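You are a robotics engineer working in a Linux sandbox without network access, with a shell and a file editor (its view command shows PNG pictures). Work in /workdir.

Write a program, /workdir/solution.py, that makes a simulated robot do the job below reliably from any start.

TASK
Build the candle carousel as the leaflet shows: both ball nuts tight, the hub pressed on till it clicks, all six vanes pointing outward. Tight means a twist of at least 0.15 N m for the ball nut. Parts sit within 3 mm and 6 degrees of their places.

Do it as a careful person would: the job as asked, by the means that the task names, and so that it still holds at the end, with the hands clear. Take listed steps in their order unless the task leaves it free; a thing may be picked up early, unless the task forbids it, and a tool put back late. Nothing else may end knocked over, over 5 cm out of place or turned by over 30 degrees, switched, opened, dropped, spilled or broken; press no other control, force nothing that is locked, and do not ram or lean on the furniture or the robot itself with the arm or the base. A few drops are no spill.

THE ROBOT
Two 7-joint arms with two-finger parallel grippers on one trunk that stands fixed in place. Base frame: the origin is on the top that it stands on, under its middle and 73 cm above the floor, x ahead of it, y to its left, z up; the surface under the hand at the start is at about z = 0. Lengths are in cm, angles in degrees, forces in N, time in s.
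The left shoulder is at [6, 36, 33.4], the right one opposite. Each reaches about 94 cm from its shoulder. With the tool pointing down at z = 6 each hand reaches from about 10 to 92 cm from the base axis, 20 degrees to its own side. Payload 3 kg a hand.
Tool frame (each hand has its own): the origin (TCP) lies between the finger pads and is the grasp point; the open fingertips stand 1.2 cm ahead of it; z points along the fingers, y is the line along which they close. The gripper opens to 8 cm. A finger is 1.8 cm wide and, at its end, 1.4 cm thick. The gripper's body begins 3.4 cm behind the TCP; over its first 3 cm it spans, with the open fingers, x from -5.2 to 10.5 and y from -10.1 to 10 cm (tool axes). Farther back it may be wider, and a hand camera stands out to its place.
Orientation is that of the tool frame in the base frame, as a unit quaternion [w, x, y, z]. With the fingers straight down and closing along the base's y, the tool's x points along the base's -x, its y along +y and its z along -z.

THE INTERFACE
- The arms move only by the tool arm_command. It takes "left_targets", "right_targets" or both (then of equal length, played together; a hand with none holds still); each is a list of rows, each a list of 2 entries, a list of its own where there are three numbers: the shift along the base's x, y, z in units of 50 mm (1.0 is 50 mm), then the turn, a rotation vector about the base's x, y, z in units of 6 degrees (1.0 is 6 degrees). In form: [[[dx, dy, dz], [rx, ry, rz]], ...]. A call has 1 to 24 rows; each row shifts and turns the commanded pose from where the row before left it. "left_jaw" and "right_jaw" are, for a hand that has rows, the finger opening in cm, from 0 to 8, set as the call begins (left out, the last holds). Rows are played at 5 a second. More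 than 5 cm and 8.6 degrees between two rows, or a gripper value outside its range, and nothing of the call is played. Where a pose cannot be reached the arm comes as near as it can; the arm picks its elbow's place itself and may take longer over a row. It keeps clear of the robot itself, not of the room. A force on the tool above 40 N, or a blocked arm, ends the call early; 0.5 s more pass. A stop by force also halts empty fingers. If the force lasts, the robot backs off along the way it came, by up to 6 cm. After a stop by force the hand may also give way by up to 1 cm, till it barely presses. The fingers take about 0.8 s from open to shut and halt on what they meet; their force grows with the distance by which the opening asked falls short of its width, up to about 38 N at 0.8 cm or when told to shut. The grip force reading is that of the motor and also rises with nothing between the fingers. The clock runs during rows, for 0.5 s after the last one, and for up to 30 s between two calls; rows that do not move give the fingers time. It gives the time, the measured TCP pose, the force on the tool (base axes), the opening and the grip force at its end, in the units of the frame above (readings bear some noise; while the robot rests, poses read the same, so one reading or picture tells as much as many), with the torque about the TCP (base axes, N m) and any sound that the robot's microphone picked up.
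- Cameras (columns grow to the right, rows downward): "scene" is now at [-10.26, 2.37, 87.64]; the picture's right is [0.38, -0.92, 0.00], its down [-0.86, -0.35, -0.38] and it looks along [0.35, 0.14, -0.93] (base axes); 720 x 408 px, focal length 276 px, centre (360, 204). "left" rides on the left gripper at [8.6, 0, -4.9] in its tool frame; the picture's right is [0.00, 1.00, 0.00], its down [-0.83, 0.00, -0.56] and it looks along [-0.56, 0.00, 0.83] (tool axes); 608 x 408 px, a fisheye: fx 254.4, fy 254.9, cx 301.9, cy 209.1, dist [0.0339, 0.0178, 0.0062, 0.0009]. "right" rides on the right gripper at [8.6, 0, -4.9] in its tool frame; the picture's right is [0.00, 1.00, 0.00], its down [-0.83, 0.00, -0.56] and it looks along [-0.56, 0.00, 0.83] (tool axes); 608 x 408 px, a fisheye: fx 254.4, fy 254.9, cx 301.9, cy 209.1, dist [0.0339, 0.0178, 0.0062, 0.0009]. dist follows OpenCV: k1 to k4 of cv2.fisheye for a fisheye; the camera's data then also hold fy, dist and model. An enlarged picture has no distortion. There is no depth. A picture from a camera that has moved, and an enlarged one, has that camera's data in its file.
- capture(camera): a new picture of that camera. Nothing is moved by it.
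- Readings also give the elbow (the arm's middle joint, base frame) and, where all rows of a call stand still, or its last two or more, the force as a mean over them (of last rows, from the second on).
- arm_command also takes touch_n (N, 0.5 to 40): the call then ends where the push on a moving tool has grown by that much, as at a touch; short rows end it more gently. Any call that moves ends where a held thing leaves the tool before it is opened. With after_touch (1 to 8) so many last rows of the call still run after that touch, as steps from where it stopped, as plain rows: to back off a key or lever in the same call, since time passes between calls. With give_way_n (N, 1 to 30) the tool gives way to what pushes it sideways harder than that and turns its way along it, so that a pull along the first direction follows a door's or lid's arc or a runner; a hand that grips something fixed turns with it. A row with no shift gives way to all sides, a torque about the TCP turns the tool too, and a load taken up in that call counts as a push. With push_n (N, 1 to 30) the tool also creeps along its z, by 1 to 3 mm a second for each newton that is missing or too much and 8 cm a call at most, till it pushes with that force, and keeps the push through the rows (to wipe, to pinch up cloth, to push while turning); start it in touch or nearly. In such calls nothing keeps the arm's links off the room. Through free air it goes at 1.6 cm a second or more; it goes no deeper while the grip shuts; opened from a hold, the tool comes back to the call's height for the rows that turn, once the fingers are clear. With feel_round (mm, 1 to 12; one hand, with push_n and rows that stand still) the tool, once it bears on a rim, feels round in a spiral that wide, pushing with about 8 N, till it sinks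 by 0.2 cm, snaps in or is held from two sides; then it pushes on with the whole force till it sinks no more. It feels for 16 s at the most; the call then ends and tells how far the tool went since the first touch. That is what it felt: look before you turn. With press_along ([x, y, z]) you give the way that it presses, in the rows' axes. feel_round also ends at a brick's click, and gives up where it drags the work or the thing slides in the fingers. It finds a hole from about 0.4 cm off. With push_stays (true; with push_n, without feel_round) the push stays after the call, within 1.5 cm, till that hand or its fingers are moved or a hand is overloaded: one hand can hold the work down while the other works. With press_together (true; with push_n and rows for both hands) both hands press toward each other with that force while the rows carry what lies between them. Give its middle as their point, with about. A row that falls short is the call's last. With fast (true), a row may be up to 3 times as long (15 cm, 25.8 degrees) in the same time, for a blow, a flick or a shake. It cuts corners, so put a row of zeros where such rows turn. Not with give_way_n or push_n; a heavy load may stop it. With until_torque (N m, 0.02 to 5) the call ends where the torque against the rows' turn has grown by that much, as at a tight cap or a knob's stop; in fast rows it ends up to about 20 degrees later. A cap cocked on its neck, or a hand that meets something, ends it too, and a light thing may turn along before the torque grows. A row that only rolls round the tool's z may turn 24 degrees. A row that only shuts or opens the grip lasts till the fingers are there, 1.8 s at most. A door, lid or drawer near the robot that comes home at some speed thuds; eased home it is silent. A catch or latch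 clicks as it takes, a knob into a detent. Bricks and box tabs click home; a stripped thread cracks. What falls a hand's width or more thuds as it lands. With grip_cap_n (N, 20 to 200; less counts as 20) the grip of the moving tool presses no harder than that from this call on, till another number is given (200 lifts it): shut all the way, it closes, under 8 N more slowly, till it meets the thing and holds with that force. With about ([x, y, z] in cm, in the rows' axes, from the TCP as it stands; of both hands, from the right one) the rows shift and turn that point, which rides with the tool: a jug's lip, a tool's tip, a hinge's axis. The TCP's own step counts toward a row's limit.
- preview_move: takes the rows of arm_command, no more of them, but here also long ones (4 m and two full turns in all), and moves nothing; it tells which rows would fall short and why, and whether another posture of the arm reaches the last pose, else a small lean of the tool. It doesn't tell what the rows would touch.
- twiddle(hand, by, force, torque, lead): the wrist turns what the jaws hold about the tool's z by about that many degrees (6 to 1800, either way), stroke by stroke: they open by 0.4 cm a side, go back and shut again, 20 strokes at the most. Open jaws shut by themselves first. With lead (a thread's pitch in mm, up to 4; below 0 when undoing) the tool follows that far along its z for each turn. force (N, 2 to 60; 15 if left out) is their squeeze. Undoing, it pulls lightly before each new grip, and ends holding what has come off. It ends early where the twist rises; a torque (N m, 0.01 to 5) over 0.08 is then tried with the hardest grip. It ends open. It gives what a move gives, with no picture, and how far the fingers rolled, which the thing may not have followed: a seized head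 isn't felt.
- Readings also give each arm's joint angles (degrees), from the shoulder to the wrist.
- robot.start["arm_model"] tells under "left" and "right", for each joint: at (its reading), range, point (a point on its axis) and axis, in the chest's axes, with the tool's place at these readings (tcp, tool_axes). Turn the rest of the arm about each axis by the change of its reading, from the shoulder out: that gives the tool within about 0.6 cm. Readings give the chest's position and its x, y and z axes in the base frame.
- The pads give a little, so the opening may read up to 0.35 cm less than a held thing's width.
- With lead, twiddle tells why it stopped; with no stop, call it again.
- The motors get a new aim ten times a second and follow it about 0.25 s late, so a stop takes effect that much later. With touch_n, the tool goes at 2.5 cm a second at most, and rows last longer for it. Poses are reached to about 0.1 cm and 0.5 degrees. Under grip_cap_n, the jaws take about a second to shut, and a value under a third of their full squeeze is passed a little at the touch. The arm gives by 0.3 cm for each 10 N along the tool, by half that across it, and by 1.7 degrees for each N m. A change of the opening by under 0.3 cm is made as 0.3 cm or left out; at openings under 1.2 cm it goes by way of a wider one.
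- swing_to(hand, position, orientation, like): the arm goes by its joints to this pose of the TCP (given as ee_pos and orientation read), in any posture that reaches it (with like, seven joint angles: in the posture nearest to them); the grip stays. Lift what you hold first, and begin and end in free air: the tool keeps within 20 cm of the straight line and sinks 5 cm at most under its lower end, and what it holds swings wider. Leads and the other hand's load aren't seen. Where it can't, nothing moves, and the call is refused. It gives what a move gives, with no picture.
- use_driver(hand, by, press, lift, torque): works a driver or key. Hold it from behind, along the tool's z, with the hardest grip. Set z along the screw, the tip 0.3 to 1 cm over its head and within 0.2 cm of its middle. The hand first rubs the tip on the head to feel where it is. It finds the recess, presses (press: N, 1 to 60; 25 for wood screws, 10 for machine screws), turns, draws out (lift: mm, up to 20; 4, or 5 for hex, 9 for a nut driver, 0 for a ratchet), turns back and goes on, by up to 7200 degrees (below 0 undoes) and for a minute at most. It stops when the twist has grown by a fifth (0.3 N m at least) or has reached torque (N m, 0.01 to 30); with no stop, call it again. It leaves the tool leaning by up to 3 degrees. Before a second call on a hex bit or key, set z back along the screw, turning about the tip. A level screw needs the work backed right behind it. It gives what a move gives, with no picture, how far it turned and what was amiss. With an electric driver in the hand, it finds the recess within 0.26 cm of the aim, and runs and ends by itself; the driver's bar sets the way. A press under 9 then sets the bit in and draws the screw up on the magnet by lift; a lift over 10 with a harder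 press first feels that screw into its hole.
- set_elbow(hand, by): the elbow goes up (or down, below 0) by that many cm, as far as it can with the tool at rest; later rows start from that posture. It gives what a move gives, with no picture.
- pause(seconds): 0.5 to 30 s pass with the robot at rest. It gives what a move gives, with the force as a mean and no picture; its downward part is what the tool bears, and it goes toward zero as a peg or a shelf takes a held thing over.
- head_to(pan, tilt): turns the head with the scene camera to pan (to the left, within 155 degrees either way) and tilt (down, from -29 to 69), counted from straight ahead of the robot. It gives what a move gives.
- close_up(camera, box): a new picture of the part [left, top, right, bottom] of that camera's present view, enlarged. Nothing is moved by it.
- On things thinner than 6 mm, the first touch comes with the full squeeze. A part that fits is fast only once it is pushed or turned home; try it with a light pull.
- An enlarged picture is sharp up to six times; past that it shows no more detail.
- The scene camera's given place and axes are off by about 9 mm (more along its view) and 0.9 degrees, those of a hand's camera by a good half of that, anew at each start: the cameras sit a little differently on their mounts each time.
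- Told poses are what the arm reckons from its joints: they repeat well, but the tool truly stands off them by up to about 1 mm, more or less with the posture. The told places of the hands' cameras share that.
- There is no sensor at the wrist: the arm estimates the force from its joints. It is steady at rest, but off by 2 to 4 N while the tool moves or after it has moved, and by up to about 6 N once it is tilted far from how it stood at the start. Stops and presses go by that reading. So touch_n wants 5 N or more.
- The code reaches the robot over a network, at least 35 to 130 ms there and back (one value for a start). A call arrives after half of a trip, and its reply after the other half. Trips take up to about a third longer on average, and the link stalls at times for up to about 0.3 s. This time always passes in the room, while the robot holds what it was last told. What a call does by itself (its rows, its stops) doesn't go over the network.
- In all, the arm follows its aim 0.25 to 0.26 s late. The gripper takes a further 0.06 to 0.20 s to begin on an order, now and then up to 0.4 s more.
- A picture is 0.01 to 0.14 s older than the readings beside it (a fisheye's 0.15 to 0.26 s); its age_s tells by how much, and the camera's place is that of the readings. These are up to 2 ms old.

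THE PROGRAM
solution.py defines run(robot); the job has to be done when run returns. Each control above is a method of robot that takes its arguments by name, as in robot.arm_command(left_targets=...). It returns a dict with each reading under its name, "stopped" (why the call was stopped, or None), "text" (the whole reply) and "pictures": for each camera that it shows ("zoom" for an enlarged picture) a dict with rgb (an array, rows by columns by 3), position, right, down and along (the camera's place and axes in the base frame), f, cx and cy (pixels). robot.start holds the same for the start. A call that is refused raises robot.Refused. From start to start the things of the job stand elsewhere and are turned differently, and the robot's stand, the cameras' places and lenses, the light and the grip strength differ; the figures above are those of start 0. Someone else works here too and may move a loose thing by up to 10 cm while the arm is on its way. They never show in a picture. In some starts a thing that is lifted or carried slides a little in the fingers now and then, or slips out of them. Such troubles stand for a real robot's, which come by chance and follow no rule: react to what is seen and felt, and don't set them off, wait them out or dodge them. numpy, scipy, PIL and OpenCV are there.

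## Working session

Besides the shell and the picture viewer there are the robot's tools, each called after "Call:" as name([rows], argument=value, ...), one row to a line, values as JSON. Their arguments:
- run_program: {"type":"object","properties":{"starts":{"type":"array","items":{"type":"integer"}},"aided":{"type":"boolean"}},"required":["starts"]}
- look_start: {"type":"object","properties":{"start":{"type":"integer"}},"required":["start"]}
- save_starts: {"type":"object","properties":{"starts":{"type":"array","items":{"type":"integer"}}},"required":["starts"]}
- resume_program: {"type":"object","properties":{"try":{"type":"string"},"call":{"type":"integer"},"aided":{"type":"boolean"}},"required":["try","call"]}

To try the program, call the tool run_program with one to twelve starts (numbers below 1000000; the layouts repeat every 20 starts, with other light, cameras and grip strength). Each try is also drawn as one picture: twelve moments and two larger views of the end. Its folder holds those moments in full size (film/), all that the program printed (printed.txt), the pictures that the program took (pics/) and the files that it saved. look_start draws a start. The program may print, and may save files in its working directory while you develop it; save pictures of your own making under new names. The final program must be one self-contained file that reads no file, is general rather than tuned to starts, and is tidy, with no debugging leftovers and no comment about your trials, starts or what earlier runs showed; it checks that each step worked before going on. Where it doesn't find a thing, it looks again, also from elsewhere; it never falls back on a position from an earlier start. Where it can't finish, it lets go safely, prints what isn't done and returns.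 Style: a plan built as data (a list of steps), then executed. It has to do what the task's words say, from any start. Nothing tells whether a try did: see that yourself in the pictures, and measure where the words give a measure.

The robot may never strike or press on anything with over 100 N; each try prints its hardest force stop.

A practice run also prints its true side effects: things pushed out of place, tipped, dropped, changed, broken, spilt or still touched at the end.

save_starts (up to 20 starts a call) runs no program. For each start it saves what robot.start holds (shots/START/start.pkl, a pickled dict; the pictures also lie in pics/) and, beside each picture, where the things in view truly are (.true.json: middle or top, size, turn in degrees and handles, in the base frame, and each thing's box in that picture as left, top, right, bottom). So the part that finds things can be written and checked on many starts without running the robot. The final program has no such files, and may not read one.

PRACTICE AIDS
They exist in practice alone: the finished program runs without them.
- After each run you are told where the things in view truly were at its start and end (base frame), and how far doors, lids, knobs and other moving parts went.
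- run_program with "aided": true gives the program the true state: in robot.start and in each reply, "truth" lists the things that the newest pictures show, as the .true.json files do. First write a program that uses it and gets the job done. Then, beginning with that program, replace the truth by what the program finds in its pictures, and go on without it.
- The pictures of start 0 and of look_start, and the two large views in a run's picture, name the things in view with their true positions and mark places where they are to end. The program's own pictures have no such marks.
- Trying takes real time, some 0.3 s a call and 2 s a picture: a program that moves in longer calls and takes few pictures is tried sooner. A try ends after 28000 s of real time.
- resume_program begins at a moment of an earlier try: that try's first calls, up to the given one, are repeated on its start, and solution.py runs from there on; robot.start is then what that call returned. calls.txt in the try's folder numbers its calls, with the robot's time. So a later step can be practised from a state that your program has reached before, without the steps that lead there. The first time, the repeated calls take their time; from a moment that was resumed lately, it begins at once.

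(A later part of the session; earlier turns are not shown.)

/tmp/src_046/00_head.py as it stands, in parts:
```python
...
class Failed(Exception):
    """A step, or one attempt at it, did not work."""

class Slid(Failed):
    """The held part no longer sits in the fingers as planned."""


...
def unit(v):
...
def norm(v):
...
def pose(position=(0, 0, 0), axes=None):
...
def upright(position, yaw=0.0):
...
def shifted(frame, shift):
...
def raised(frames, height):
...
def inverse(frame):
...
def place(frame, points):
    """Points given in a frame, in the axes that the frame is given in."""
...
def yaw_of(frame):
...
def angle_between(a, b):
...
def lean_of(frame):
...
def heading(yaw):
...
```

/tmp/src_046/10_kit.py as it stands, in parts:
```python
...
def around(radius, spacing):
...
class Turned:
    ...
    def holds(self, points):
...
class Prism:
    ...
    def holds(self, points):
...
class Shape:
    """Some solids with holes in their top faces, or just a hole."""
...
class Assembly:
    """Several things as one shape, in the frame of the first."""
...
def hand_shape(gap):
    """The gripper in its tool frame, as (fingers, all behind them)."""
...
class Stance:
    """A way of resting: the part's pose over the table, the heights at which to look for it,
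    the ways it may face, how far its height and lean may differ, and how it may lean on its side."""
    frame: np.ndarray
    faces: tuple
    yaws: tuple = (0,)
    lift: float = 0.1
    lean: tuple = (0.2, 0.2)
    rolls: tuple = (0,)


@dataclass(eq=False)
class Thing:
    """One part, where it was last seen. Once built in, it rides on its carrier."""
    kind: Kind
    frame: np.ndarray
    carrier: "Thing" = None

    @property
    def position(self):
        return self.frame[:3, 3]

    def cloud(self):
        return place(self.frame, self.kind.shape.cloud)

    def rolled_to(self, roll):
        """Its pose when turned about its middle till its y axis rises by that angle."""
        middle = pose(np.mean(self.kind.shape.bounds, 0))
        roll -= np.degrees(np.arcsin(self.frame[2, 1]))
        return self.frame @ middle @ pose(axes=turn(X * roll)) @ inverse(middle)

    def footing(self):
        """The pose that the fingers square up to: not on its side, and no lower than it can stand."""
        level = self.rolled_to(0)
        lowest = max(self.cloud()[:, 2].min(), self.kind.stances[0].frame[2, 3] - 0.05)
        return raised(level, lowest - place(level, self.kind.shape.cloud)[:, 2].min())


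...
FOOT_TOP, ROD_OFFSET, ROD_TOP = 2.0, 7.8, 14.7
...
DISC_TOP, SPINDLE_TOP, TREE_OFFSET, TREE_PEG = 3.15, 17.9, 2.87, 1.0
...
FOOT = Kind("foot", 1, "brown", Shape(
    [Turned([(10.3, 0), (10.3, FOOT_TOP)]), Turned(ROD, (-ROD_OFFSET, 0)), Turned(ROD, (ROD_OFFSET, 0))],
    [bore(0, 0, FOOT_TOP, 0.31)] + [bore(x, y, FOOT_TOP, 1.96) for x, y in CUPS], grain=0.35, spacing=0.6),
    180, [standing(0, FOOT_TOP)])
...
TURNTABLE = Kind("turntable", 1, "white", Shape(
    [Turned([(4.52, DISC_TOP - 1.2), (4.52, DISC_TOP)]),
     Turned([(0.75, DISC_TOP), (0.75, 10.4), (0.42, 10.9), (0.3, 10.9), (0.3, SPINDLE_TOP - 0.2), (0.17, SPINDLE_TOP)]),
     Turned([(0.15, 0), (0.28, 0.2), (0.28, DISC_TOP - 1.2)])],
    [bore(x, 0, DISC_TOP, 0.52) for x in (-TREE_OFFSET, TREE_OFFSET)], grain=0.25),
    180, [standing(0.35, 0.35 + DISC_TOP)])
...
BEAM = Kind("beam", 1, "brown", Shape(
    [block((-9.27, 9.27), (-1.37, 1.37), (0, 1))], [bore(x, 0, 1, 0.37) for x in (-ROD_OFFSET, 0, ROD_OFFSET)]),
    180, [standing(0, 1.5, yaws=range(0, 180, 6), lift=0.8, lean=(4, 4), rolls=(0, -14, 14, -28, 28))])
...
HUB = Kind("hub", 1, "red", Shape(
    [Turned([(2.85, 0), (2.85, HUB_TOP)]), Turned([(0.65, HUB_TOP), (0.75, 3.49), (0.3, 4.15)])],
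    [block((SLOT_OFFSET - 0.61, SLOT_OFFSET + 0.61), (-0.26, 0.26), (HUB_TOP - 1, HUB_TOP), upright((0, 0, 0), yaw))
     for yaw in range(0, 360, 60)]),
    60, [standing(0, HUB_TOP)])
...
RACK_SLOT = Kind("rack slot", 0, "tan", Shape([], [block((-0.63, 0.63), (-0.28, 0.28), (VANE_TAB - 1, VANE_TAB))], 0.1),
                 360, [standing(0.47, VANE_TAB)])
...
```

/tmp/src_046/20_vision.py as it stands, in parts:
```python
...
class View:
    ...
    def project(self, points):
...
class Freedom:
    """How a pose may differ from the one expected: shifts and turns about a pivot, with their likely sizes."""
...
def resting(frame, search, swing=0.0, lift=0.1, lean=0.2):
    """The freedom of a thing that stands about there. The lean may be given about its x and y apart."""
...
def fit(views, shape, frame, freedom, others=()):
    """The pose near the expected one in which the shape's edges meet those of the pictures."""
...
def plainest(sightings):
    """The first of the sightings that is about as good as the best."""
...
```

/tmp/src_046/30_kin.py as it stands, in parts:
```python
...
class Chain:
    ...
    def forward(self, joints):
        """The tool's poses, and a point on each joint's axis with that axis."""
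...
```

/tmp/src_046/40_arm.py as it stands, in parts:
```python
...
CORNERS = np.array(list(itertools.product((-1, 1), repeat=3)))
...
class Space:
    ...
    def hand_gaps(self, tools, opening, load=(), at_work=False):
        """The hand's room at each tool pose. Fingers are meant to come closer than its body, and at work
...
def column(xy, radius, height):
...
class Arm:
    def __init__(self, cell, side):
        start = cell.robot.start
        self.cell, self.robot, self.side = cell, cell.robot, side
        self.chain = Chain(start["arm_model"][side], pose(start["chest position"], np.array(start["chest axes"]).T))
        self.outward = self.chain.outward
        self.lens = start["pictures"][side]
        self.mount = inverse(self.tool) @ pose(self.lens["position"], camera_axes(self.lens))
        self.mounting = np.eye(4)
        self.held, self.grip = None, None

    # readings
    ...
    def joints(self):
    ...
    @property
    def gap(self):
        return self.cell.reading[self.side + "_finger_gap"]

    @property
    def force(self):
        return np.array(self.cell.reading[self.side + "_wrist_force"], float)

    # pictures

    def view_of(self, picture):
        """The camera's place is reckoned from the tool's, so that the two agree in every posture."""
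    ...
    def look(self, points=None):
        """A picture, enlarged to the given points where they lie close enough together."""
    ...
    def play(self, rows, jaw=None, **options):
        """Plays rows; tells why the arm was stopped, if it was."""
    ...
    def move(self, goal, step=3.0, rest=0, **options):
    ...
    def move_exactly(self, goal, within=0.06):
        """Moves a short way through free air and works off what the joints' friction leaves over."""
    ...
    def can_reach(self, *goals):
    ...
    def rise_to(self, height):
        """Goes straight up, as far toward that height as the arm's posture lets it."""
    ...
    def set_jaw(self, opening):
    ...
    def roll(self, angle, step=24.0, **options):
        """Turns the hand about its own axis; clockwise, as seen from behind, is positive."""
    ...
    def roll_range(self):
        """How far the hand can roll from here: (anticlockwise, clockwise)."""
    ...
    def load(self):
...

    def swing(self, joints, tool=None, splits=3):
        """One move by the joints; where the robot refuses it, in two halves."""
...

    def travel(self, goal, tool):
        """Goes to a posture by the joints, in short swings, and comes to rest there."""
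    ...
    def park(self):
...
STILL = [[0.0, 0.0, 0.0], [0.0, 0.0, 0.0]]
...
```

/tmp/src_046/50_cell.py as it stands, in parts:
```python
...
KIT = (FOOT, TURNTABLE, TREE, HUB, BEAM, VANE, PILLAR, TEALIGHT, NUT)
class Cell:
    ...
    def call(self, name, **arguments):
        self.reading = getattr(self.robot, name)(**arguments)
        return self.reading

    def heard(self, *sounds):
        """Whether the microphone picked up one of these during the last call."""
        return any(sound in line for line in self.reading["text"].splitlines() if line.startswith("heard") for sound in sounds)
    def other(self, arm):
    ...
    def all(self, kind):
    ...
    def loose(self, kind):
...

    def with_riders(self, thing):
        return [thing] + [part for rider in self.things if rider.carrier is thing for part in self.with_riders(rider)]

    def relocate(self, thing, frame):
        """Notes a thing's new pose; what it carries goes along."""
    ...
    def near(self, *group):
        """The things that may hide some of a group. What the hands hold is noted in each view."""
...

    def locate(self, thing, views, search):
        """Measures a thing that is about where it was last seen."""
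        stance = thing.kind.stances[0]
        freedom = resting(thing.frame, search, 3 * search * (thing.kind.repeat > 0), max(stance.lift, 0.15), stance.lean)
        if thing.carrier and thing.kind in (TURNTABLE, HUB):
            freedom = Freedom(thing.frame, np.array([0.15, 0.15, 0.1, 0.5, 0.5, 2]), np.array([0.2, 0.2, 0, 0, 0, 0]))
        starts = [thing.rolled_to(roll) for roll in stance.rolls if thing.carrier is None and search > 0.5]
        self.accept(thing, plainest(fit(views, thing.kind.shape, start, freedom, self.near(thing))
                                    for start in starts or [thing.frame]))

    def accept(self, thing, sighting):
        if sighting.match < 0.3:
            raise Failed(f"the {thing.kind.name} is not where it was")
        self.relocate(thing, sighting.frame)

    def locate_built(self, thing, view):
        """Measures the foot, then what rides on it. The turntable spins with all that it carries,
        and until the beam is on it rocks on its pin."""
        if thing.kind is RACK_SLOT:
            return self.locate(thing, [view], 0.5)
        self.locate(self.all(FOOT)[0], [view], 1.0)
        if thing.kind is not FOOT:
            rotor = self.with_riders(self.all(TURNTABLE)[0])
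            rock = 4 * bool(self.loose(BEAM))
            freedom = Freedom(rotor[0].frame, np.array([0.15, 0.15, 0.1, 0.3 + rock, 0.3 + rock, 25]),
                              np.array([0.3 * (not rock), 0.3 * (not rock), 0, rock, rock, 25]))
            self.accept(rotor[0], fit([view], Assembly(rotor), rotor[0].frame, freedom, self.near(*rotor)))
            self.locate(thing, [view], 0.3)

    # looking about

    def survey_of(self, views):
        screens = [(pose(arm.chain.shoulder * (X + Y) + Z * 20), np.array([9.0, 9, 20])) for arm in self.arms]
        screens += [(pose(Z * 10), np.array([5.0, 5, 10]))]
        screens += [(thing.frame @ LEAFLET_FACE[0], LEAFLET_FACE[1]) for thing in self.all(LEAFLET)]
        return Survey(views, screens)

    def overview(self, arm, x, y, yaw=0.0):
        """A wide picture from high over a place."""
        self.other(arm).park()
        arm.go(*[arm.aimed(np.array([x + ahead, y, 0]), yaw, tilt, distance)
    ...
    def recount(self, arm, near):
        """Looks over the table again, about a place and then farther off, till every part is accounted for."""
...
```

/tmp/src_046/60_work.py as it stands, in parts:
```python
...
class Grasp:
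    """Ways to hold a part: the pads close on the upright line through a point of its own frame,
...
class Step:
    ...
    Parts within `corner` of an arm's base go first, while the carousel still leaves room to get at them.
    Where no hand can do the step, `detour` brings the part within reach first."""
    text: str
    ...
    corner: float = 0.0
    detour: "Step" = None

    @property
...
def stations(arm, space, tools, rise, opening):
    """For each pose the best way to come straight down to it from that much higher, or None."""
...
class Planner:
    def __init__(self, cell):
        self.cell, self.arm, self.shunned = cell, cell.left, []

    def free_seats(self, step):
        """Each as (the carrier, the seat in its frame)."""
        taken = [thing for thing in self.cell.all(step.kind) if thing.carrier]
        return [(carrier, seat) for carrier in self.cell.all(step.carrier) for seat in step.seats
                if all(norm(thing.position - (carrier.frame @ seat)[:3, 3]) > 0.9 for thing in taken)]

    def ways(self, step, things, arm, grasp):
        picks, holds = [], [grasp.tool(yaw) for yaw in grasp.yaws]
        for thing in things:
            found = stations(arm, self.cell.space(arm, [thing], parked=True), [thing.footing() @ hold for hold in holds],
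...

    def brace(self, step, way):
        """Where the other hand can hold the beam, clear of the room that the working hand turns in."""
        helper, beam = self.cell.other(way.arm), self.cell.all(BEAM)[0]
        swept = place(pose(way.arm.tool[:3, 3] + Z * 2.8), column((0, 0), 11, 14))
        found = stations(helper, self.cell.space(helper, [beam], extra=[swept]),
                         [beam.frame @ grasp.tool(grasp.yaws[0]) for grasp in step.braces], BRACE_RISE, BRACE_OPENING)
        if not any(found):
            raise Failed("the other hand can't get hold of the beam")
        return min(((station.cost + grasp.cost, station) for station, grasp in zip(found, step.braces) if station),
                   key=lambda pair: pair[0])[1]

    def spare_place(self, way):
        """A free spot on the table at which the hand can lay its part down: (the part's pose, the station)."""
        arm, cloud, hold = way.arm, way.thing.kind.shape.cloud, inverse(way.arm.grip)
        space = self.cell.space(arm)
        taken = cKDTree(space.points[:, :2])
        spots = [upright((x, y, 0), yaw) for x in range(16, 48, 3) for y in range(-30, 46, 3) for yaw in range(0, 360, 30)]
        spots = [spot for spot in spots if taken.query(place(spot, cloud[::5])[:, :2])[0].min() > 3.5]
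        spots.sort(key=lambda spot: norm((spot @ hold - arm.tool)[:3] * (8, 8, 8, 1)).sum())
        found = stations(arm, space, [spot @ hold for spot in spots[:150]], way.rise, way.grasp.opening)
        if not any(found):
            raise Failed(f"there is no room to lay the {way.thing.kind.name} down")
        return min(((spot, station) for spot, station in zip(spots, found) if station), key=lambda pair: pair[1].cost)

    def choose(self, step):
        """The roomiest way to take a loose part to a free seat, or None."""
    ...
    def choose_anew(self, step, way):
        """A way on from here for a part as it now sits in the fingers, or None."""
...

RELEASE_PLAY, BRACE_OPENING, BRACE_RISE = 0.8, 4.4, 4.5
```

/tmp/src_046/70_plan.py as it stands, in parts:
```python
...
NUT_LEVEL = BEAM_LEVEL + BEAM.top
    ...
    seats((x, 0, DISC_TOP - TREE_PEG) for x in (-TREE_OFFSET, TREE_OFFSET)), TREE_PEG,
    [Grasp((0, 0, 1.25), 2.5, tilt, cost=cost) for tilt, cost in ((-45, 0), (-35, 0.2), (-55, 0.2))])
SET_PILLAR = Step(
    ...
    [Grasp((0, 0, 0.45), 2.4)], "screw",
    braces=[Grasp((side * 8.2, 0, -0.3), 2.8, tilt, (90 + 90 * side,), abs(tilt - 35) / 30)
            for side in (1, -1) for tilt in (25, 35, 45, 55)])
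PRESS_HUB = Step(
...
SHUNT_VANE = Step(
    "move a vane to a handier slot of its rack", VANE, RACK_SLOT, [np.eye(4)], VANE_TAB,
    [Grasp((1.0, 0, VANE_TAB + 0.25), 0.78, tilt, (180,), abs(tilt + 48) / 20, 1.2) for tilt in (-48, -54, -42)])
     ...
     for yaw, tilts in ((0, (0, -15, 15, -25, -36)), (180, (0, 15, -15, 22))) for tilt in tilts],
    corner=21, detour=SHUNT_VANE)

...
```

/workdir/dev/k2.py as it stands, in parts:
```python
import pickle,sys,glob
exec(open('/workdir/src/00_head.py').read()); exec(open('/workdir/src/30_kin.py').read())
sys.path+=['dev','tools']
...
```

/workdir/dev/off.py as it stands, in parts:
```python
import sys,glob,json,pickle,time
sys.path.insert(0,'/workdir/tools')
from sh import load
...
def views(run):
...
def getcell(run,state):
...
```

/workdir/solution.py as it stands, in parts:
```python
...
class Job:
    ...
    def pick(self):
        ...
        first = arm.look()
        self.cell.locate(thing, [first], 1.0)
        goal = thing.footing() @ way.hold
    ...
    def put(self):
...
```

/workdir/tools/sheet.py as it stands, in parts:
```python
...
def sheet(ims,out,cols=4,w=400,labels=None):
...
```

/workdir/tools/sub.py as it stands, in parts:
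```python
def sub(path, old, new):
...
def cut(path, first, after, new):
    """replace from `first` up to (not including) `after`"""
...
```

```bash
cd /workdir; cat > /tmp/ed1.py <<'E'
import sys; sys.path.insert(0,'/workdir/tools')
from sub import *
sub('src/00_head.py','''class Slid(Failed):
    """The held part no longer sits in the fingers as planned."""
''','''class Askew(Failed):
    """The held part does not sit in the fingers as planned."""


class Dropped(Failed):
    """The part has left the fingers."""
''')
sub('src/10_kit.py','''    """One part, where it was last seen. Once built in, it rides on its carrier."""
    kind: Kind
    frame: np.ndarray
    carrier: "Thing" = None
''','''    """One part, where it was last seen. Once built in, it rides on its carrier, in whose frame its seat is given."""
    kind: Kind
    frame: np.ndarray
    carrier: "Thing" = None
    seat: np.ndarray = None
''')
# arms
sub('src/40_arm.py','''        self.held, self.grip = None, None
''','''        self.held, self.grip, self.held_gap = None, None, 0.0
''')
sub('src/40_arm.py','''    # pictures

    def view_of''','''    def check_hold(self):
        if self.held and self.gap < 0.6 * self.held_gap:
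            thing, self.held = self.held, None
            thing.frame = self.tool @ self.grip
            raise Dropped(f"the {thing.kind.name} has slipped out of the fingers")

    # pictures

    def view_of''')
cut('src/40_arm.py','    def swing(self, joints','    def travel(','''    def swing(self, joints, tool=None):
        """One move by the joints. The robot refuses those that pass close to things: then it goes in two halves,
        and a short stretch goes slowly and straight."""
        tool = self.chain.forward(joints)[0][0] if tool is None else tool
        x, y, z, w = Rotation.from_matrix(tool[:3, :3]).as_quat().tolist()
        try:
            stopped = self.cell.call("swing_to", hand=self.side, position=tool[:3, 3].tolist(),
                                     orientation=[w, x, y, z], like=joints.tolist())["stopped"]
        except self.robot.Refused as refusal:
            if abs(joints - self.joints).max() > 16:
                halfway = (self.joints + joints) / 2
                self.swing(halfway)
                if abs(halfway - self.joints).max() > 8:
                    raise Failed(f"the {self.side} arm strays from its way") from refusal
                return self.swing(joints, tool)
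            if not self.can_reach(tool):
                raise Failed(f"the {self.side} arm can't get there") from refusal
            stopped = self.move(tool, 1.0, touch_n=12)
        if stopped:
            raise Failed(f"the {self.side} hand met something")

''')
# cell
sub('src/50_cell.py','''        self.reading = getattr(self.robot, name)(**arguments)
        return self.reading
''','''        self.reading = getattr(self.robot, name)(**arguments)
        for arm in self.arms:
            arm.check_hold()
        return self.reading
''')
sub('src/50_cell.py','''    def with_riders(''','''    def built(self, kind):
        return [thing for thing in self.all(kind) if thing.carrier]

    def with_riders(''')
cut('src/50_cell.py','    def locate(self','    # looking about','''    def locate(self, thing, views, search):
        """Measures a thing that is about where it was last seen."""
        stance = thing.kind.stances[0]
        if thing.carrier:
            return self.locate_rotor(thing, views, 0.2, 2, 0)
        freedom = resting(thing.frame, search, 3 * search * (thing.kind.repeat > 0), stance.lift, stance.lean)
        starts = [thing.rolled_to(roll) for roll in stance.rolls if search > 0.5]
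        sighting = plainest(fit(views, thing.kind.shape, start, freedom, self.near(thing)) for start in starts or [thing.frame])
        self.relocate(thing, sighting.sure(thing))

    def locate_rotor(self, thing, views, search, spin, rock):
        """Measures the turntable or the hub along with what it carries. They spin as one."""
        turntable, group = self.all(TURNTABLE)[0], self.with_riders(thing)
        freedom = Freedom(thing.frame, np.array([0.15, 0.15, 0.06, 0.3 + rock, 0.3 + rock, spin]),
                          np.array([search, search, 0, rock, rock, spin]))
        frame = fit(views, Assembly(group), thing.frame, freedom, self.near(*group)).sure(thing)
        self.relocate(turntable, frame @ inverse(thing.frame) @ turntable.frame)
        turntable.seat = upright(turntable.seat[:3, 3], yaw_of(turntable.frame) - yaw_of(turntable.carrier.frame))

    def square_up(self):
        """Forgets the small errors of earlier measurements: the foot lies flat, and each part sits in its seat."""
        foot = self.all(FOOT)[0]
        foot.frame = upright(foot.position * (X + Y), yaw_of(foot.frame))
        for thing in self.with_riders(foot)[1:]:
            thing.frame = thing.carrier.frame @ thing.seat

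    def locate_built(self, thing, view):
        """Measures the foot, unless the vanes hide it, then what rides on it. Until the beam is on,
        the turntable rocks on its pin."""
        if thing.kind is RACK_SLOT:
            return self.locate(thing, [view], 0.5)
        self.square_up()
        try:
            self.locate(self.all(FOOT)[0], [view], 1.0)
        except Failed:
            if thing.kind is not HUB:
                raise
        if thing.kind is not FOOT:
            rocks = not self.built(BEAM)
            self.locate_rotor(thing, [view], 0.3 * (not rocks), 25, 4 * rocks)

''')
sub('src/20_vision.py','''    frame: np.ndarray
    match: float

''','''    frame: np.ndarray
    match: float

    def sure(self, thing):
        """The pose, if the pictures bear it out."""
        if self.match < 0.3:
            raise Failed(f"the {thing.kind.name} is not where it was")
        return self.frame

''')
# planner
sub('src/60_work.py','''    Where no hand can do the step, `detour` brings the part within reach first."""''','''    Where no hand can do the step, `detour` is called to change that. A part that is taken `leaves` an empty socket."""''')
sub('src/60_work.py','''    detour: "Step" = None
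''','''    detour: object = None
    leaves: Kind = None
''')
cut('src/60_work.py','    def free_seats(','    def ways(','''    def free_seats(self, step):
        """Each as (the carrier, the seat in its frame). Of the nuts, the one nearer the robot's middle goes first:
        the other hand is the more cramped then, and a bare rod is the easiest thing for it to hold."""
        free = [(carrier, seat) for carrier in self.cell.all(step.carrier) for seat in step.seats
                if all(norm(thing.seat[:3, 3] - seat[:3, 3]) > 0.9 for thing in self.cell.built(step.kind))
                or carrier.kind not in KIT]
        return sorted(free, key=lambda pair: abs((pair[0].frame @ pair[1])[1, 3]))[:1] if step.braces else free

''')
cut('src/60_work.py','    def brace(self','    def choose(self','''    def brace(self, step, way):
        """How the other hand can hold the carousel, clear of the room that the working hand turns in: (grasp, station)."""
        helper, beam = self.cell.other(way.arm), self.cell.all(BEAM)[0]
        swept = place(pose(way.arm.tool[:3, 3] + Z * 2.8), column((0, 0), 11, 14))
        space = self.cell.space(helper, [beam], extra=[swept])
        options = [(grasp, station) for grasp in step.braces for station in stations(
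            helper, space, [beam.frame @ grasp.tool(yaw) for yaw in grasp.yaws], BRACE_RISE, grasp.opening) if station]
        if not options:
            raise Failed("the other hand can't get hold of the carousel")
        return min(options, key=lambda pair: pair[0].cost + pair[1].cost)

    def spare_place(self, way):
        """A free spot on the table at which the hand can lay its part down: (the part's pose, the station)."""
        arm, cloud = way.arm, way.thing.kind.shape.cloud
        space = self.cell.space(arm)
        taken = cKDTree(space.points[:, :2])
        spots = [upright((x, y, 0), yaw) for x in range(22, 48, 3) for y in range(-30, 46, 3) for yaw in range(0, 360, 30)]
        spots = [spot for spot in spots if taken.query(place(spot, cloud[::5])[:, :2])[0].min() > 3.5]
        spots.sort(key=lambda spot: norm((spot @ way.hold - arm.tool)[:3] * (8, 8, 8, 1)).sum())
        found = stations(arm, space, [spot @ way.hold for spot in spots[:150]], way.rise, way.grasp.opening)
        if not any(found):
            raise Failed(f"there is no room to lay the {way.thing.kind.name} down")
        return min(((spot, station) for spot, station in zip(spots, found) if station), key=lambda pair: pair[1].cost)

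''')
sub('src/60_work.py','RELEASE_PLAY, BRACE_OPENING, BRACE_RISE = 0.8, 4.4, 4.5','RELEASE_PLAY, BRACE_RISE = 0.8, 4.5')
E
python3 /tmp/ed1.py
cat > src/65_build.py <<'E'


# ---------------------------------------------------------------------------- doing a step

PITCH, FREE_TURNS, TIGHT = 0.1, 4.0, 0.22
TURNING_GRASP = Grasp((0, 0, 1.0), 2.4)
SPINDLE_GRASP = Grasp((0, 0, 15.1), 0.6, play=2.4)


def close_on(cell, arm, thing, grasp, goal, rise, search=1.0):
    """From above, brings the open fingers round a thing, measuring it on the way; goal() gives the tool's pose."""
    first = arm.look()
    cell.locate(thing, [first], search)
    if not arm.can_reach(raised(goal(), rise), goal()):
        raise Failed(f"the arm does not get down to the {thing.kind.name}")
    arm.move(raised(goal(), rise))
    if arm.move(raised(goal(), 0.2), 0.5, rest=2, touch_n=8):
        raise Failed(f"the hand met something on its way to the {thing.kind.name}")
    cell.locate(thing, [arm.look(thing.cloud()), first], 0.3)
    arm.move_exactly(goal(), 0.09)


class Job:
    """One part on its way from the table to its seat."""

    def __init__(self, planner, step, way):
        self.planner, self.cell, self.step, self.way = planner, planner.cell, step, way
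        self.arm, self.thing, self.carrier, self.name = way.arm, way.thing, way.carrier, step.kind.name
        self.arrived = self.threaded = self.entered = False
        self.helper, self.turns = None, 0.0

    def seat(self, height=0.0):
        """The part's pose at that height over its seat."""
        frame = self.carrier.frame @ self.way.seat
        return shifted(frame, frame[:3, 2] * height)

    def mouth(self, height=0.0):
        return self.seat(self.step.entry + height)

    def on_spindle(self, height=0.0):
        return pose(place(self.cell.all(TURNTABLE)[0].frame, Z * (SPINDLE_TOP + height)), self.seat()[:3, :3])

    def tool_for(self, frame):
        return frame @ inverse(self.arm.grip)

    def held_frame(self):
        return self.arm.tool @ self.arm.grip

    def proceed(self):
        """Goes on from wherever the part is."""
        arm, way = self.arm, self.way
        if not arm.held:
            self.retake() if self.arrived else self.pick()
        if not self.arrived:
            arm.travel(way.put.joints, way.put.above)
            self.arrived = True
        if self.step.over_spindle and not self.threaded:
            self.enter(self.cell.all(TURNTABLE)[0], self.on_spindle)
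            self.threaded = True
            self.lower(self.mouth(1.5), 0.3, 10)
        if not self.entered:
            self.enter(self.carrier, self.mouth)
            self.entered = True
        getattr(self, self.step.finish)()
        self.let_go(way.grasp.width + RELEASE_PLAY)
        self.check_seat()

    # seeing

    def check_grip(self, view):
        """Measures how the held part sits in the fingers; it may have slid down or swung between the pads."""
        arm, kind, across = self.arm, self.step.kind, unit(self.arm.tool[:3, 1] * (X + Y))
        pivot = pose(place(arm.tool, Z * 0.4), np.column_stack([np.cross(across, Z), across, Z]))
        spin = kind.repeat > 0
        firm, slid = (fit([view], kind.shape, self.held_frame(), Freedom(pivot, np.array(spread), np.array(search)))
                      for spread, search in (((0.1, 0.1, 0.02, 0.3, 0.3, spin), (0.1, 0.1, 0, 0, 0, 0)),
                                             ((0.3, 0.1, 0.5, 0.5, 10, spin), (0.4, 0, 1.0, 0, 24, 0))))
        doubt = 0.06 + angle_between(firm.frame[:3, 2], slid.frame[:3, 2]) / 150
        sighting = slid if slid.match > firm.match + doubt else firm
        if sighting.match < 0.3:
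            raise Failed(f"the {self.name} does not sit in the fingers as it should")
        self.thing.frame, arm.grip = sighting.frame, inverse(arm.tool) @ sighting.frame
        view.load = [Thing(kind, sighting.frame)]
        if angle_between(arm.grip[:3, 2], self.way.hold[2, :3]) > 7 and not self.threaded:
            raise Askew(f"the {self.name} sits askew in the fingers")

    def look_at_held(self, *more):
        view = self.arm.look(np.vstack([place(self.held_frame(), self.step.kind.shape.cloud), *more]))
        self.check_grip(view)
        return view

    def peek(self, point):
        """Moves aside, no farther than needed, so that the camera sees a point past the held part."""
        arm = self.arm
        tools = [shifted(arm.tool, heading(yaw) * far) for far in (0, 1.5, 2.5, 3.5) for yaw in np.arange(0, 360, 45.0)]
        gaps = self.cell.space(arm).hand_gaps(np.array(tools), arm.gap, arm.load())
        ring, fingers = point + around(0.7, 1) * 0.7 + Z * 0.05, Shape(hand_shape(arm.gap)[0], grain=9, spacing=9)
        shown = []
        for tool, gap in zip(tools, gaps):
            rays = ring + np.linspace(0.01, 1, 60)[:, None, None] * (place(tool, arm.mount[:3, 3]) - ring)
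            screens = [(self.step.kind.shape, tool @ arm.grip), (fingers, tool)]
            screens += [(other.kind.shape, other.frame) for other in self.cell.near(self.thing) if other.carrier]
            hidden = np.any([shape.holds(place(inverse(frame), rays)) for shape, frame in screens], (0, 1))
            shown.append(1 - hidden.mean() - 0.08 * norm(tool[:3, 3] - arm.tool[:3, 3]) - (gap < min(gaps[0], 1.2) - 0.1))
        best = tools[int(np.argmax(shown))]
        if best is not tools[0] and arm.can_reach(best):
            arm.move(best, 1.0, rest=2)
        return arm.look()

    def height_over_seat(self):
        """Looks for the part, which the hand has left, on its way into its seat. None if it isn't there."""
        thing, reach = self.thing, self.step.entry / 2 + 0.3
        view, spin = self.arm.look(place(self.mouth(), thing.kind.shape.cloud) if reach < 2 else None), thing.kind.repeat > 0
        there = Freedom(self.seat(), np.array([0.2, 0.2, 0.15, 0.5, 0.5, spin]), np.array([0.3, 0.3, 0, 0, 0, spin]))
        above = Freedom(self.seat(reach), np.array([0.2, 0.2, reach, 2, 2, spin]), np.array([0.2, 0.2, reach, 0, 0, 0]))
        sighting = plainest(fit([view], thing.kind.shape, freedom.pivot, freedom, self.cell.near(thing))
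                            for freedom in (there, above))
        if sighting.match < 0.35:
            return None
        thing.frame = sighting.frame
        return thing.position[2] - self.seat()[2, 3]

    def check_seat(self):
        height = self.height_over_seat()
        if height is None or height > 0.5:
            raise Failed(f"the {self.name} has not stayed in its seat")
        self.note_seated()

    def note_seated(self):
        self.thing.frame = self.seat()
        if self.carrier.kind in KIT:
            self.thing.carrier, self.thing.seat = self.carrier, self.way.seat
        else:
            self.cell.things.remove(self.carrier)

    # handling

    def grip(self):
        arm, grasp = self.arm, self.way.grasp
        arm.set_jaw(0)
        if abs(arm.gap - grasp.width + 0.07) > 0.22:
            raise Failed(f"the fingers missed the {self.name}")
        arm.held, arm.held_gap, arm.grip = self.thing, arm.gap, inverse(arm.tool) @ self.thing.frame
        arm.grip = shifted(arm.grip, -Y * place(arm.grip, grasp.point + 0.25 * Z)[1])

    def pick(self):
        arm, thing, way = self.arm, self.thing, self.way
        self.cell.other(arm).park()
        arm.set_jaw(way.grasp.opening)
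        arm.travel(way.pick.joints, way.pick.above)
        close_on(self.cell, arm, thing, way.grasp, lambda: thing.footing() @ way.hold, way.rise)
        self.grip()
        if arm.move(raised(arm.tool, way.rise), 1.0, rest=1):
            raise Failed(f"the {self.name} did not come up")
        if self.step.leaves and lean_of(thing.frame) < 5:
            self.cell.things.append(Thing(self.step.leaves, thing.footing()))
        self.look_at_held()

    def retake(self):
        """Takes hold again of a part that has stuck on its way into its seat."""
        arm, way = self.arm, self.way
        goal = pose(self.thing.position, self.seat()[:3, :3]) @ way.hold
        arm.move(raised(goal, way.rise), 1.5)
        if arm.move(goal, 0.5, rest=2, touch_n=8):
            raise Failed(f"the hand met something on its way to the {self.name}")
        self.grip()

    def lay_down(self):
        arm, (spot, station) = self.arm, self.planner.spare_place(self.way)
        arm.travel(station.joints, station.above)
        arm.move(raised(station.tool, -0.1), 0.3, touch_n=7)
        self.let_go(self.way.grasp.opening)
        self.thing.frame = spot

    def let_go(self, opening):
        self.arm.held = None
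        self.arm.set_jaw(opening)
        self.arm.move(raised(self.arm.tool, self.way.rise), 1.5, rest=2)

    def line_up(self, target, mouth):
        """Brings the held part to just over a mouth, measuring both it and the thing that has the mouth.
        A part that is already threaded on the spindle can't be moved aside for the first look."""
        first = self.arm.look() if self.threaded else self.peek(mouth()[:3, 3])
        self.check_grip(first)
        if not self.threaded:
            self.cell.locate_built(target, first)
        for height, step in ((1.5, 1.0), (0.5, 0.5)):
            if self.arm.move(self.tool_for(mouth(height)), step, rest=2 * (height < 1), touch_n=10):
                raise Failed(f"the {self.name} met something over its seat")
        second = self.look_at_held(mouth()[:3, 3] + CORNERS * (3, 3, 0))
        if not self.threaded:
            self.cell.locate(target, [second, first], 0.3)
        self.arm.move_exactly(self.tool_for(mouth(0.25)))

    def lower(self, frame, step, force):
        """Lowers the held part toward a pose till it bears; tells how far it is still above it."""
        self.arm.move(self.tool_for(frame), step, touch_n=force)
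        self.thing.frame = self.held_frame()
        return self.thing.position[2] - frame[2, 3]

    def feel_round(self, target, mouth, reach):
        """Feels for the way down past a rim that the part bears on; tells whether it has sunk."""
        before = self.arm.tool[2, 3]
        self.arm.play([STILL] * 3, push_n=8, feel_round=reach, press_along=[0, 0, -1])
        self.thing.frame = self.held_frame()
        if self.arm.tool[2, 3] > before - 0.45:
            return False
        self.cell.relocate(target, shifted(target.frame, (self.thing.position - mouth()[:3, 3]) * (X + Y)))
        return True

    def enter(self, target, mouth):
        """Starts the held part into a mouth: by sight, and where that fails by feel."""
        for reach in (3, 3, 5):
            self.line_up(target, mouth)
            if self.lower(mouth(-0.55), 0.1, 7) < 0.25:
                return
            if self.feel_round(target, mouth, reach) and self.thing.position[2] < mouth(-0.3)[2, 3]:
                return
            self.arm.move(raised(self.arm.tool, 2.0), 1.0, rest=1)
        raise Failed(f"the {self.name} did not go in")

    def rest(self):
        """Lowers the part into its seat. It may catch on the way, as where a rod's thread ends."""
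        for attempt in range(4):
            if self.thing.position[2] > self.seat(1.5)[2, 3]:
                self.lower(self.seat(0.6), 0.25, 10)
            short = self.lower(self.seat(-0.12), 0.1, 10)
            if short < 0.35:
                return
            if not self.feel_round(self.carrier, self.mouth, 2) and self.threaded:
                self.waggle(0.8 * (attempt + 1))
        raise Failed(f"the {self.name} stopped {short:.1f} cm short of its seat")

    def waggle(self, angle):
        """Turns the part a little either way about its upright axis while pressing it down."""
        rows = [[[0.0, 0.0, 0.0], [0.0, 0.0, way * angle / 24]] for way in [1] * 4 + [-1] * 8 + [1] * 4]
        about = self.held_frame()[:3, 3] - self.arm.tool[:3, 3]
        self.arm.play(rows, push_n=5, press_along=[0, 0, -1], about=about.tolist())

    def press(self):
        """Pushes the hub down the spindle, harder each time, till it clicks."""
        self.lower(self.seat(), 0.1, 6)
        for depth in (0.5, 0.75, 0.95):
            self.lower(self.seat(-depth), 0.1, 34)
            if self.cell.heard("snap", "click"):
                return
        raise Failed(f"the {self.name} did not click")

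    # screwing

    def brace(self):
        """The other hand forks the carousel's far side, so that it can't turn along with a nut. Gives its grasp."""
        helper, foot = self.cell.other(self.arm), self.cell.all(FOOT)[0]
        grasp, station = self.planner.brace(self.step, self.way)
        hold = inverse(foot.frame) @ station.tool
        helper.set_jaw(grasp.opening)
        helper.travel(station.joints, station.above)
        self.helper = helper
        close_on(self.cell, helper, foot, grasp, lambda: foot.frame @ hold, BRACE_RISE)
        helper.set_jaw(grasp.width + 0.6)
        return grasp

    def release_brace(self):
        if self.helper:
            helper, self.helper = self.helper, None
            helper.set_jaw(helper.gap + 1.6)
            helper.move(raised(helper.tool, BRACE_RISE), 1.5, rest=2)

    def regrip(self, wind_back_to=None):
        arm = self.arm
        if arm.gap < self.way.grasp.width + 0.35:
            arm.set_jaw(self.way.grasp.width + RELEASE_PLAY)
        if wind_back_to is not None:
            if arm.roll(arm.roll_range()[0]) or arm.move(pose(wind_back_to, arm.tool[:3, :3]), rest=1):
                raise Failed("the hand met something")
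        arm.set_jaw(0)
        if abs(arm.gap - self.way.grasp.width) > 0.35:
            raise Failed(f"the fingers lost the {self.name}")

    def screw(self):
        """Runs the nut down stroke by stroke, the carousel free to centre itself under the hand. Then, with the
        carousel held fast, turns on till the twist keeps rising at once from each fresh grip."""
        arm, hold = self.arm, TURNING_GRASP.tool(0)
        self.lower(self.seat(), 0.1, 5)
        arm.held = None
        arm.set_jaw(self.way.grasp.opening)
        arm.move_exactly(upright(np.r_[self.seat()[:2, 3], self.thing.position[2]], yaw_of(arm.tool @ inverse(hold))) @ hold)
        grasp = self.brace()
        self.regrip()
        start, stalls = arm.tool[:3, 3] + Z * self.turns * PITCH, 0
        lowest = max(self.seat()[2, 3], NUT_LEVEL) + hold[2, 3]
        while stalls < 3:
            if self.turns > 9:
                self.turns = FREE_TURNS
                raise Failed(f"the {self.name} does not get tight")
            yaw, stroke = yaw_of(arm.tool), arm.roll_range()[1]
            if self.turns < FREE_TURNS:
                stopped = arm.move(raised(arm.tool, -PITCH)) or arm.roll(stroke)
            else:
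                if self.helper.gap > grasp.width + 0.3:
                    self.helper.set_jaw(0)
                if abs(self.helper.gap - grasp.width) > 0.3:
                    raise Failed("the other hand missed the carousel")
                stopped = arm.roll(stroke, 6 if stalls else 12, until_torque=TIGHT)
            gained = (yaw - yaw_of(arm.tool) + 20) % 360 - 20
            self.turns += gained / 360
            stalls = stalls + 1 if stopped and gained < 40 else max(stalls - 1, 0)
            height = max(start[2] - self.turns * PITCH + 0.05, lowest)
            self.regrip(np.r_[start[:2], height] if arm.roll_range()[1] < 70 else None)
        arm.roll(55, 5)
        arm.set_jaw(self.way.grasp.width + RELEASE_PLAY)
        self.release_brace()
        self.cell.locate(self.carrier, [self.cell.other(arm).look()], 1.0)

    # after a failed attempt

    def recover(self, failure):
        """Backs off and finds out where things are now. Gives the job to go on with, or None to begin afresh."""
        arm, way, cell = self.arm, self.way, self.cell
        cell.call("pause", seconds=1.0)
        if arm.held:
            return self.carry_on(failure)
        arm.set_jaw(max(arm.gap, way.grasp.opening))
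        self.release_brace()
        if self.arrived:
            arm.rise_to(max(arm.tool[2, 3], (self.mouth(way.rise) @ way.hold)[2, 3]))
            height = self.height_over_seat()
            if height is not None and height < 0.35 and self.step.finish == "rest":
                return self.note_seated()
            if height is not None and (height < self.step.entry - 0.3 or self.threaded):
                self.entered = height < self.step.entry - 0.3
                return self
        if not isinstance(failure, Dropped):
            self.planner.shunned.append((arm, way.pick.joints, 2))
        cell.things.remove(self.thing)
        cell.recount(arm, self.thing.position)
        return None

    def carry_on(self, failure):
        """With the part still in the fingers: another way to a seat, or else a fresh grasp from the table."""
        arm, way = self.arm, self.way
        arm.rise_to(max(arm.tool[2, 3] + 2, way.put.above[2, 3] * self.arrived))
        if not isinstance(failure, Askew):
            self.planner.shunned.append((arm, way.put.joints, 1))
            self.cell.recount(arm, self.carrier.position)
        by_corners = abs(arm.grip[1, 2]) > 0.08
        onward = None if by_corners else self.planner.choose_anew(self.step, way)
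        if onward:
            return Job(self.planner, self.step, onward)
        return self.lay_down()


def carry_out(planner, step):
    """Gets one more part into its seat."""
    cell, job, planner.shunned = planner.cell, None, []
    seats_before = len(planner.free_seats(step)), len(cell.built(step.kind))
    for _ in range(7):
        if not job:
            way = planner.choose(step)
            if not way and step.detour:
                step.detour(planner, step)
                way = planner.choose(step)
            if not way:
                raise Failed(f"no hand can take a {step.kind.name} to its place")
            job = Job(planner, step, way)
        try:
            return job.proceed()
        except Failed as failure:
            print(f"{failure}; trying again")
            job = job.recover(failure)
        if len(cell.built(step.kind)) > seats_before[1]:
            return
    raise Failed(f"the {step.kind.name} did not get to its place")


def shunt_vane(planner, step):
    carry_out(planner, SHUNT_VANE)


def spin_turntable(planner, step):
    """Turns the turntable by its spindle till a hand can get at a free seat in it."""
    cell = planner.cell
    cell.square_up()
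    turntable, options = cell.all(TURNTABLE)[0], []
    frame = turntable.frame
    for angle in range(-150, 181, 30):
        cell.relocate(turntable, frame @ upright((0, 0, 0), angle))
        way = planner.choose(step)
        options += [(way.cost, angle, way.arm)] if way else []
    cell.relocate(turntable, frame)
    if not options:
        return
    _, angle, arm = min(options, key=lambda option: option[0])
    found = stations(arm, cell.space(arm, [turntable], parked=True),
                     [frame @ SPINDLE_GRASP.tool(yaw) for yaw in SPINDLE_GRASP.yaws], 4.5, SPINDLE_GRASP.opening)
    if not any(found):
        return
    station = min(filter(None, found), key=lambda one: one.cost)
    hold = inverse(frame) @ station.tool
    cell.other(arm).park()
    arm.set_jaw(SPINDLE_GRASP.opening)
    arm.travel(station.joints, station.above)
    cell.locate_built(turntable, arm.look())
    arm.move(pose(place(turntable.frame, hold[:3, 3]), station.tool[:3, :3]), 0.5, rest=2, touch_n=8)
    arm.move_exactly(pose(place(frame, hold[:3, 3]) + (turntable.position - frame[:3, 3]), station.tool[:3, :3]))
    room = arm.roll_range()
    arm.roll(-angle - np.clip(-angle, *room) if False else 0)
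E
echo
```

```text
(no output)
```

```bash
cd /workdir; python3 - <<'E'
import sys; sys.path.insert(0,'/workdir/tools')
from sub import *
cut('src/65_build.py','def carry_out(',None,'''def shunt_vane(planner, step):
    way = planner.choose(SHUNT_VANE)
    if not way:
        raise Failed("no hand can take a vane to its place")
    return Job(planner, SHUNT_VANE, way)


def spin_turntable(planner, step):
    """Turns the turntable by its spindle till a hand can get at a free seat in it."""
    cell, turntable, options = planner.cell, planner.cell.all(TURNTABLE)[0], []
    frame = turntable.frame
    for angle in range(-150, 181, 30):
        cell.relocate(turntable, frame @ upright((0, 0, 0), angle))
        way = planner.choose(step)
        options += [(way.cost, angle, way.arm)] if way else []
    cell.relocate(turntable, frame)
    if not options:
        raise Failed(f"no hand can take a {step.kind.name} to its place")
    _, angle, arm = min(options, key=lambda option: option[0])
    station = planner.station_at(arm, turntable, SPINDLE_GRASP)
    hold = inverse(frame) @ station.tool
    cell.other(arm).park()
    arm.set_jaw(SPINDLE_GRASP.opening)
    arm.travel(station.joints, station.above)
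    cell.locate_built(turntable, arm.look())
    close_on(cell, arm, turntable, lambda: pose(place(turntable.frame, hold[:3, 3]), station.tool[:3, :3]), BRACE_RISE)
    arm.roll(np.clip(0, *(arm.roll_range() + angle)))
    arm.set_jaw(0)
    arm.roll(-angle, 12)
    arm.set_jaw(SPINDLE_GRASP.opening)
    arm.move(raised(arm.tool, BRACE_RISE), 1.5, rest=2)
    turntable.seat = turntable.seat @ upright((0, 0, 0), angle)
    cell.locate_built(turntable, arm.look())


# ---------------------------------------------------------------------------- working through a plan

def undone(cell, plan):
    return [step for k, step in enumerate(plan) if len(cell.built(step.kind)) <= plan[:k].count(step)]


def begin(planner, step):
    """A job that does the step or leads up to it; None where a detour has just been made."""
    way = planner.choose(step)
    if way:
        return Job(planner, step, way)
    if step.detour and planner.cell.loose(step.kind):
        return step.detour(planner, step)
    raise Failed(f"no hand can take a {step.kind.name} to its place")


def work_through(planner, plan):
    cell, job, failure, rounds, left = planner.cell, None, None, 0, None
    while steps := undone(cell, plan):
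        if len(steps) != left:
            planner.shunned, rounds, left = [], 0, len(steps)
        rounds += 1 if job or not failure else 3
        if rounds > ROUNDS:
            raise failure or Failed(f"the {steps[0].kind.name} did not get to its place")
        try:
            if failure:
                print(f"{failure}; trying again")
                job = job.recover(failure) if job else cell.seek_anew(steps[0].kind)
            else:
                planner.job = job = job or begin(planner, steps[0])
                job = job and job.proceed()
            failure = None
        except Failed as new:
            failure = new


ROUNDS = 14
''')
sub('src/65_build.py','def close_on(cell, arm, thing, grasp, goal, rise, search=1.0):','def close_on(cell, arm, thing, goal, rise):')
sub('src/65_build.py','cell.locate(thing, [first], search)','cell.locate(thing, [first], 1.0)')
sub('src/65_build.py','close_on(self.cell, arm, thing, way.grasp, lambda','close_on(self.cell, arm, thing, lambda')
sub('src/65_build.py','close_on(self.cell, helper, foot, grasp, lambda','close_on(self.cell, helper, foot, lambda')
sub('src/65_build.py','''        cell.things.remove(self.thing)
        cell.recount''','''        cell.forget(self.thing)
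        cell.recount''')
sub('src/60_work.py','''    def spare_place(self''','''    def station_at(self, arm, thing, grasp):
        """The roomiest way to take hold of a thing that stays where it is."""
        found = stations(arm, self.cell.space(arm, [thing], parked=True),
                         [thing.frame @ grasp.tool(yaw) for yaw in grasp.yaws], BRACE_RISE, grasp.opening)
        if not any(found):
            raise Failed(f"the hand can't get at the {thing.kind.name}")
        return min(filter(None, found), key=lambda station: station.cost)

    def spare_place(self''')
sub('src/60_work.py','self.cell, self.arm, self.shunned = cell, cell.left, []','self.cell, self.arm, self.shunned, self.job = cell, cell.left, [], None')
sub('src/50_cell.py','''    def relocate(''','''    def forget(self, *things):
        self.things = [thing for thing in self.things if thing not in things]

    def relocate(''')
sub('src/70_plan.py','''    [Grasp((0, 0, 1.25), 2.5, tilt, cost=cost) for tilt, cost in ((-45, 0), (-35, 0.2), (-55, 0.2))])''',
'''    [Grasp((0, 0, z), 2.5, tilt, cost=cost) for z, tilt, cost in ((1.25, -55, 0), (1.3, -57.5, 0.1), (1.4, -60, 0.2))],
    detour=spin_turntable)''')
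sub('src/70_plan.py','''    braces=[Grasp((side * 8.2, 0, -0.3), 2.8, tilt, (90 + 90 * side,), abs(tilt - 35) / 30)
            for side in (1, -1) for tilt in (25, 35, 45, 55)])''','''    braces=[Grasp((side * 8.2, 0, -0.3), 2.74, tilt, (90 + 90 * side,), abs(tilt - 35) / 30, 1.7)
            for side in (1, -1) for tilt in (25, 35, 45, 55)]
    + [Grasp((side * ROD_OFFSET, 0, 1.2), 0.55, tilt, tuple(90 + 90 * side + np.arange(-60, 61, 15)), 0.5, 1.7)
       for side in (1, -1) for tilt in (25, 35, 45, 55)])''')
sub('src/70_plan.py','corner=21, detour=SHUNT_VANE)','corner=21, detour=shunt_vane, leaves=RACK_SLOT)')
E
grep -n 'found' runs/046_start30/log.txt | cut -c1-260 | head -14; cat tools/ov.py | head -30; ls runs/046_start30/pics | head -20
```

```text
5:  found [('foot', 30.3, 6.4, 0.1, -77, 0)]
17:  found [('leaflet', 52.6, 8.9, 0.1, 1, 0)]
18:  found [('turntable', 42.5, -13.0, 0.3, 0, 0)]
19:  found [('tree', 39.0, -22.6, 0.3, 0, 0), ('tree', 38.9, -28.2, 0.3, 0, 0)]
20:  found [('hub', 57.2, -17.9, -0.0, 8, 0)]
21:  found [('beam', 43.5, 30.2, 0.4, 109, 9)]
22:  found [('vane', 29.7, 44.0, 0.4, -90, 1), ('vane', 29.7, 30.0, 0.5, -90, 0), ('vane', 24.5, 44.0, 0.4, -89, 1), ('vane', 24.5, 30.0, 0.5, -90, 0), ('vane', 35.0, 44.0, 0.4, -90, 1), ('vane', 34.9, 30.0, 0.5, -90, 0)]
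23:  found [('pillar', 31.2, -9.6, -0.0, 0, 0), ('pillar', 31.6, -18.7, -0.1, 0, 0)]
24:  found [('tealight', 26.4, -18.0, 0.0, 0, 0), ('tealight', 19.1, -18.5, -0.0, 0, 0), ('tealight', 19.5, -11.9, 0.0, 0, 0)]
25:  found [('ball nut', 24.4, -25.1, -0.1, 0, 0), ('ball nut', 32.4, -30.4, -0.1, 0, 0)]
29:  found [('tealight', 74.6, -55.6, -0.1, 0, 0)]
392:  found []
395:  found []
398:  found []
# overlay fits: ov.py run cols width [view ids]
exec(open('/workdir/dev/off.py').read())
run=sorted(glob.glob('/workdir/runs/'+sys.argv[1]+'*'))[0]; V=views(run.split('/')[-1]); cols=int(sys.argv[2]); w=int(sys.argv[3])
K={k.name:k for k in (*KIT,LEAFLET,RACK_SLOT)}
F=[]
try:
    with open(run+'/fits.pkl','rb') as f:
        while True: F.append(pickle.load(f))
except (EOFError,FileNotFoundError): pass
ids=eval(sys.argv[4]) if len(sys.argv)>4 else sorted({f['ids'][0] for f in F})
ims=[]
for i in ids:
    v=V[i]; img=v.rgb.copy()
    for f in F:
        if f['ids'][0]==i and f['name'] in K: img=draw(v,K[f['name']].shape,f['frame'],img,(255,0,255) if f['match']>0.3 else (255,0,0),1,[Thing(K[n],fr) for n,fr in f['others']])
        if f['ids'][0]==i and f.get('parts'): img=draw(v,Assembly([Thing(K[n],f['frame']@fr) for n,fr in f['parts']]),f['frame'],img,(0,255,255),1,[Thing(K[n],fr) for n,fr in f['others']])
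    ims.append(img)
sheet(ims,'/tmp/a.png',cols,w,[str(i) for i in ids])
000_left.json
000_left.png
000_right.json
000_right.png
000_scene.json
000_scene.png
008_right.json
008_right.png
012_zoom.json
012_zoom.png
013_right.json
013_right.png
018_zoom.json
018_zoom.png
019_right.json
019_right.png
022_zoom.json
022_zoom.png
026_zoom.json
026_zoom.png
```

```bash
cd /workdir; cat > /tmp/s2.py <<'E'
exec(open('/workdir/dev/off.py').read())
V=[v for v in views('046_start30') if v.dist is not None][:12]
c=getcell('046_start30',0)
V=[v for v in V if v.meta['call']<=c.robot.start.get('x',75)]
ims=[]
for v in V:
    v.camera=v.told@(c.left if v.meta['side']=='left' else c.right).mounting
    im=v.rgb.copy(); p=v.project(np.array([32.6,-35.8,1.0])).astype(int); cv2.circle(im,tuple(p.tolist()),22,(255,0,0),1); ims.append(im)
sheet(ims,'/tmp/a.png',4,1600,[f"{v.id}{v.meta['side'][0]}" for v in V])
E
python3 /tmp/s2.py
```

```text
(no output)
```

View /tmp/a.png

```text
read_image /tmp/a.png failed: ret.returncode=1, ret.stderr=b'convert: the picture is 6400x3222 pixels; each side may be at most 4096\n'
```

```bash
cd /workdir; sed -i "s/4,1600,/4,420,/" /tmp/s2.py; python3 /tmp/s2.py
```

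```text
(no output)
```

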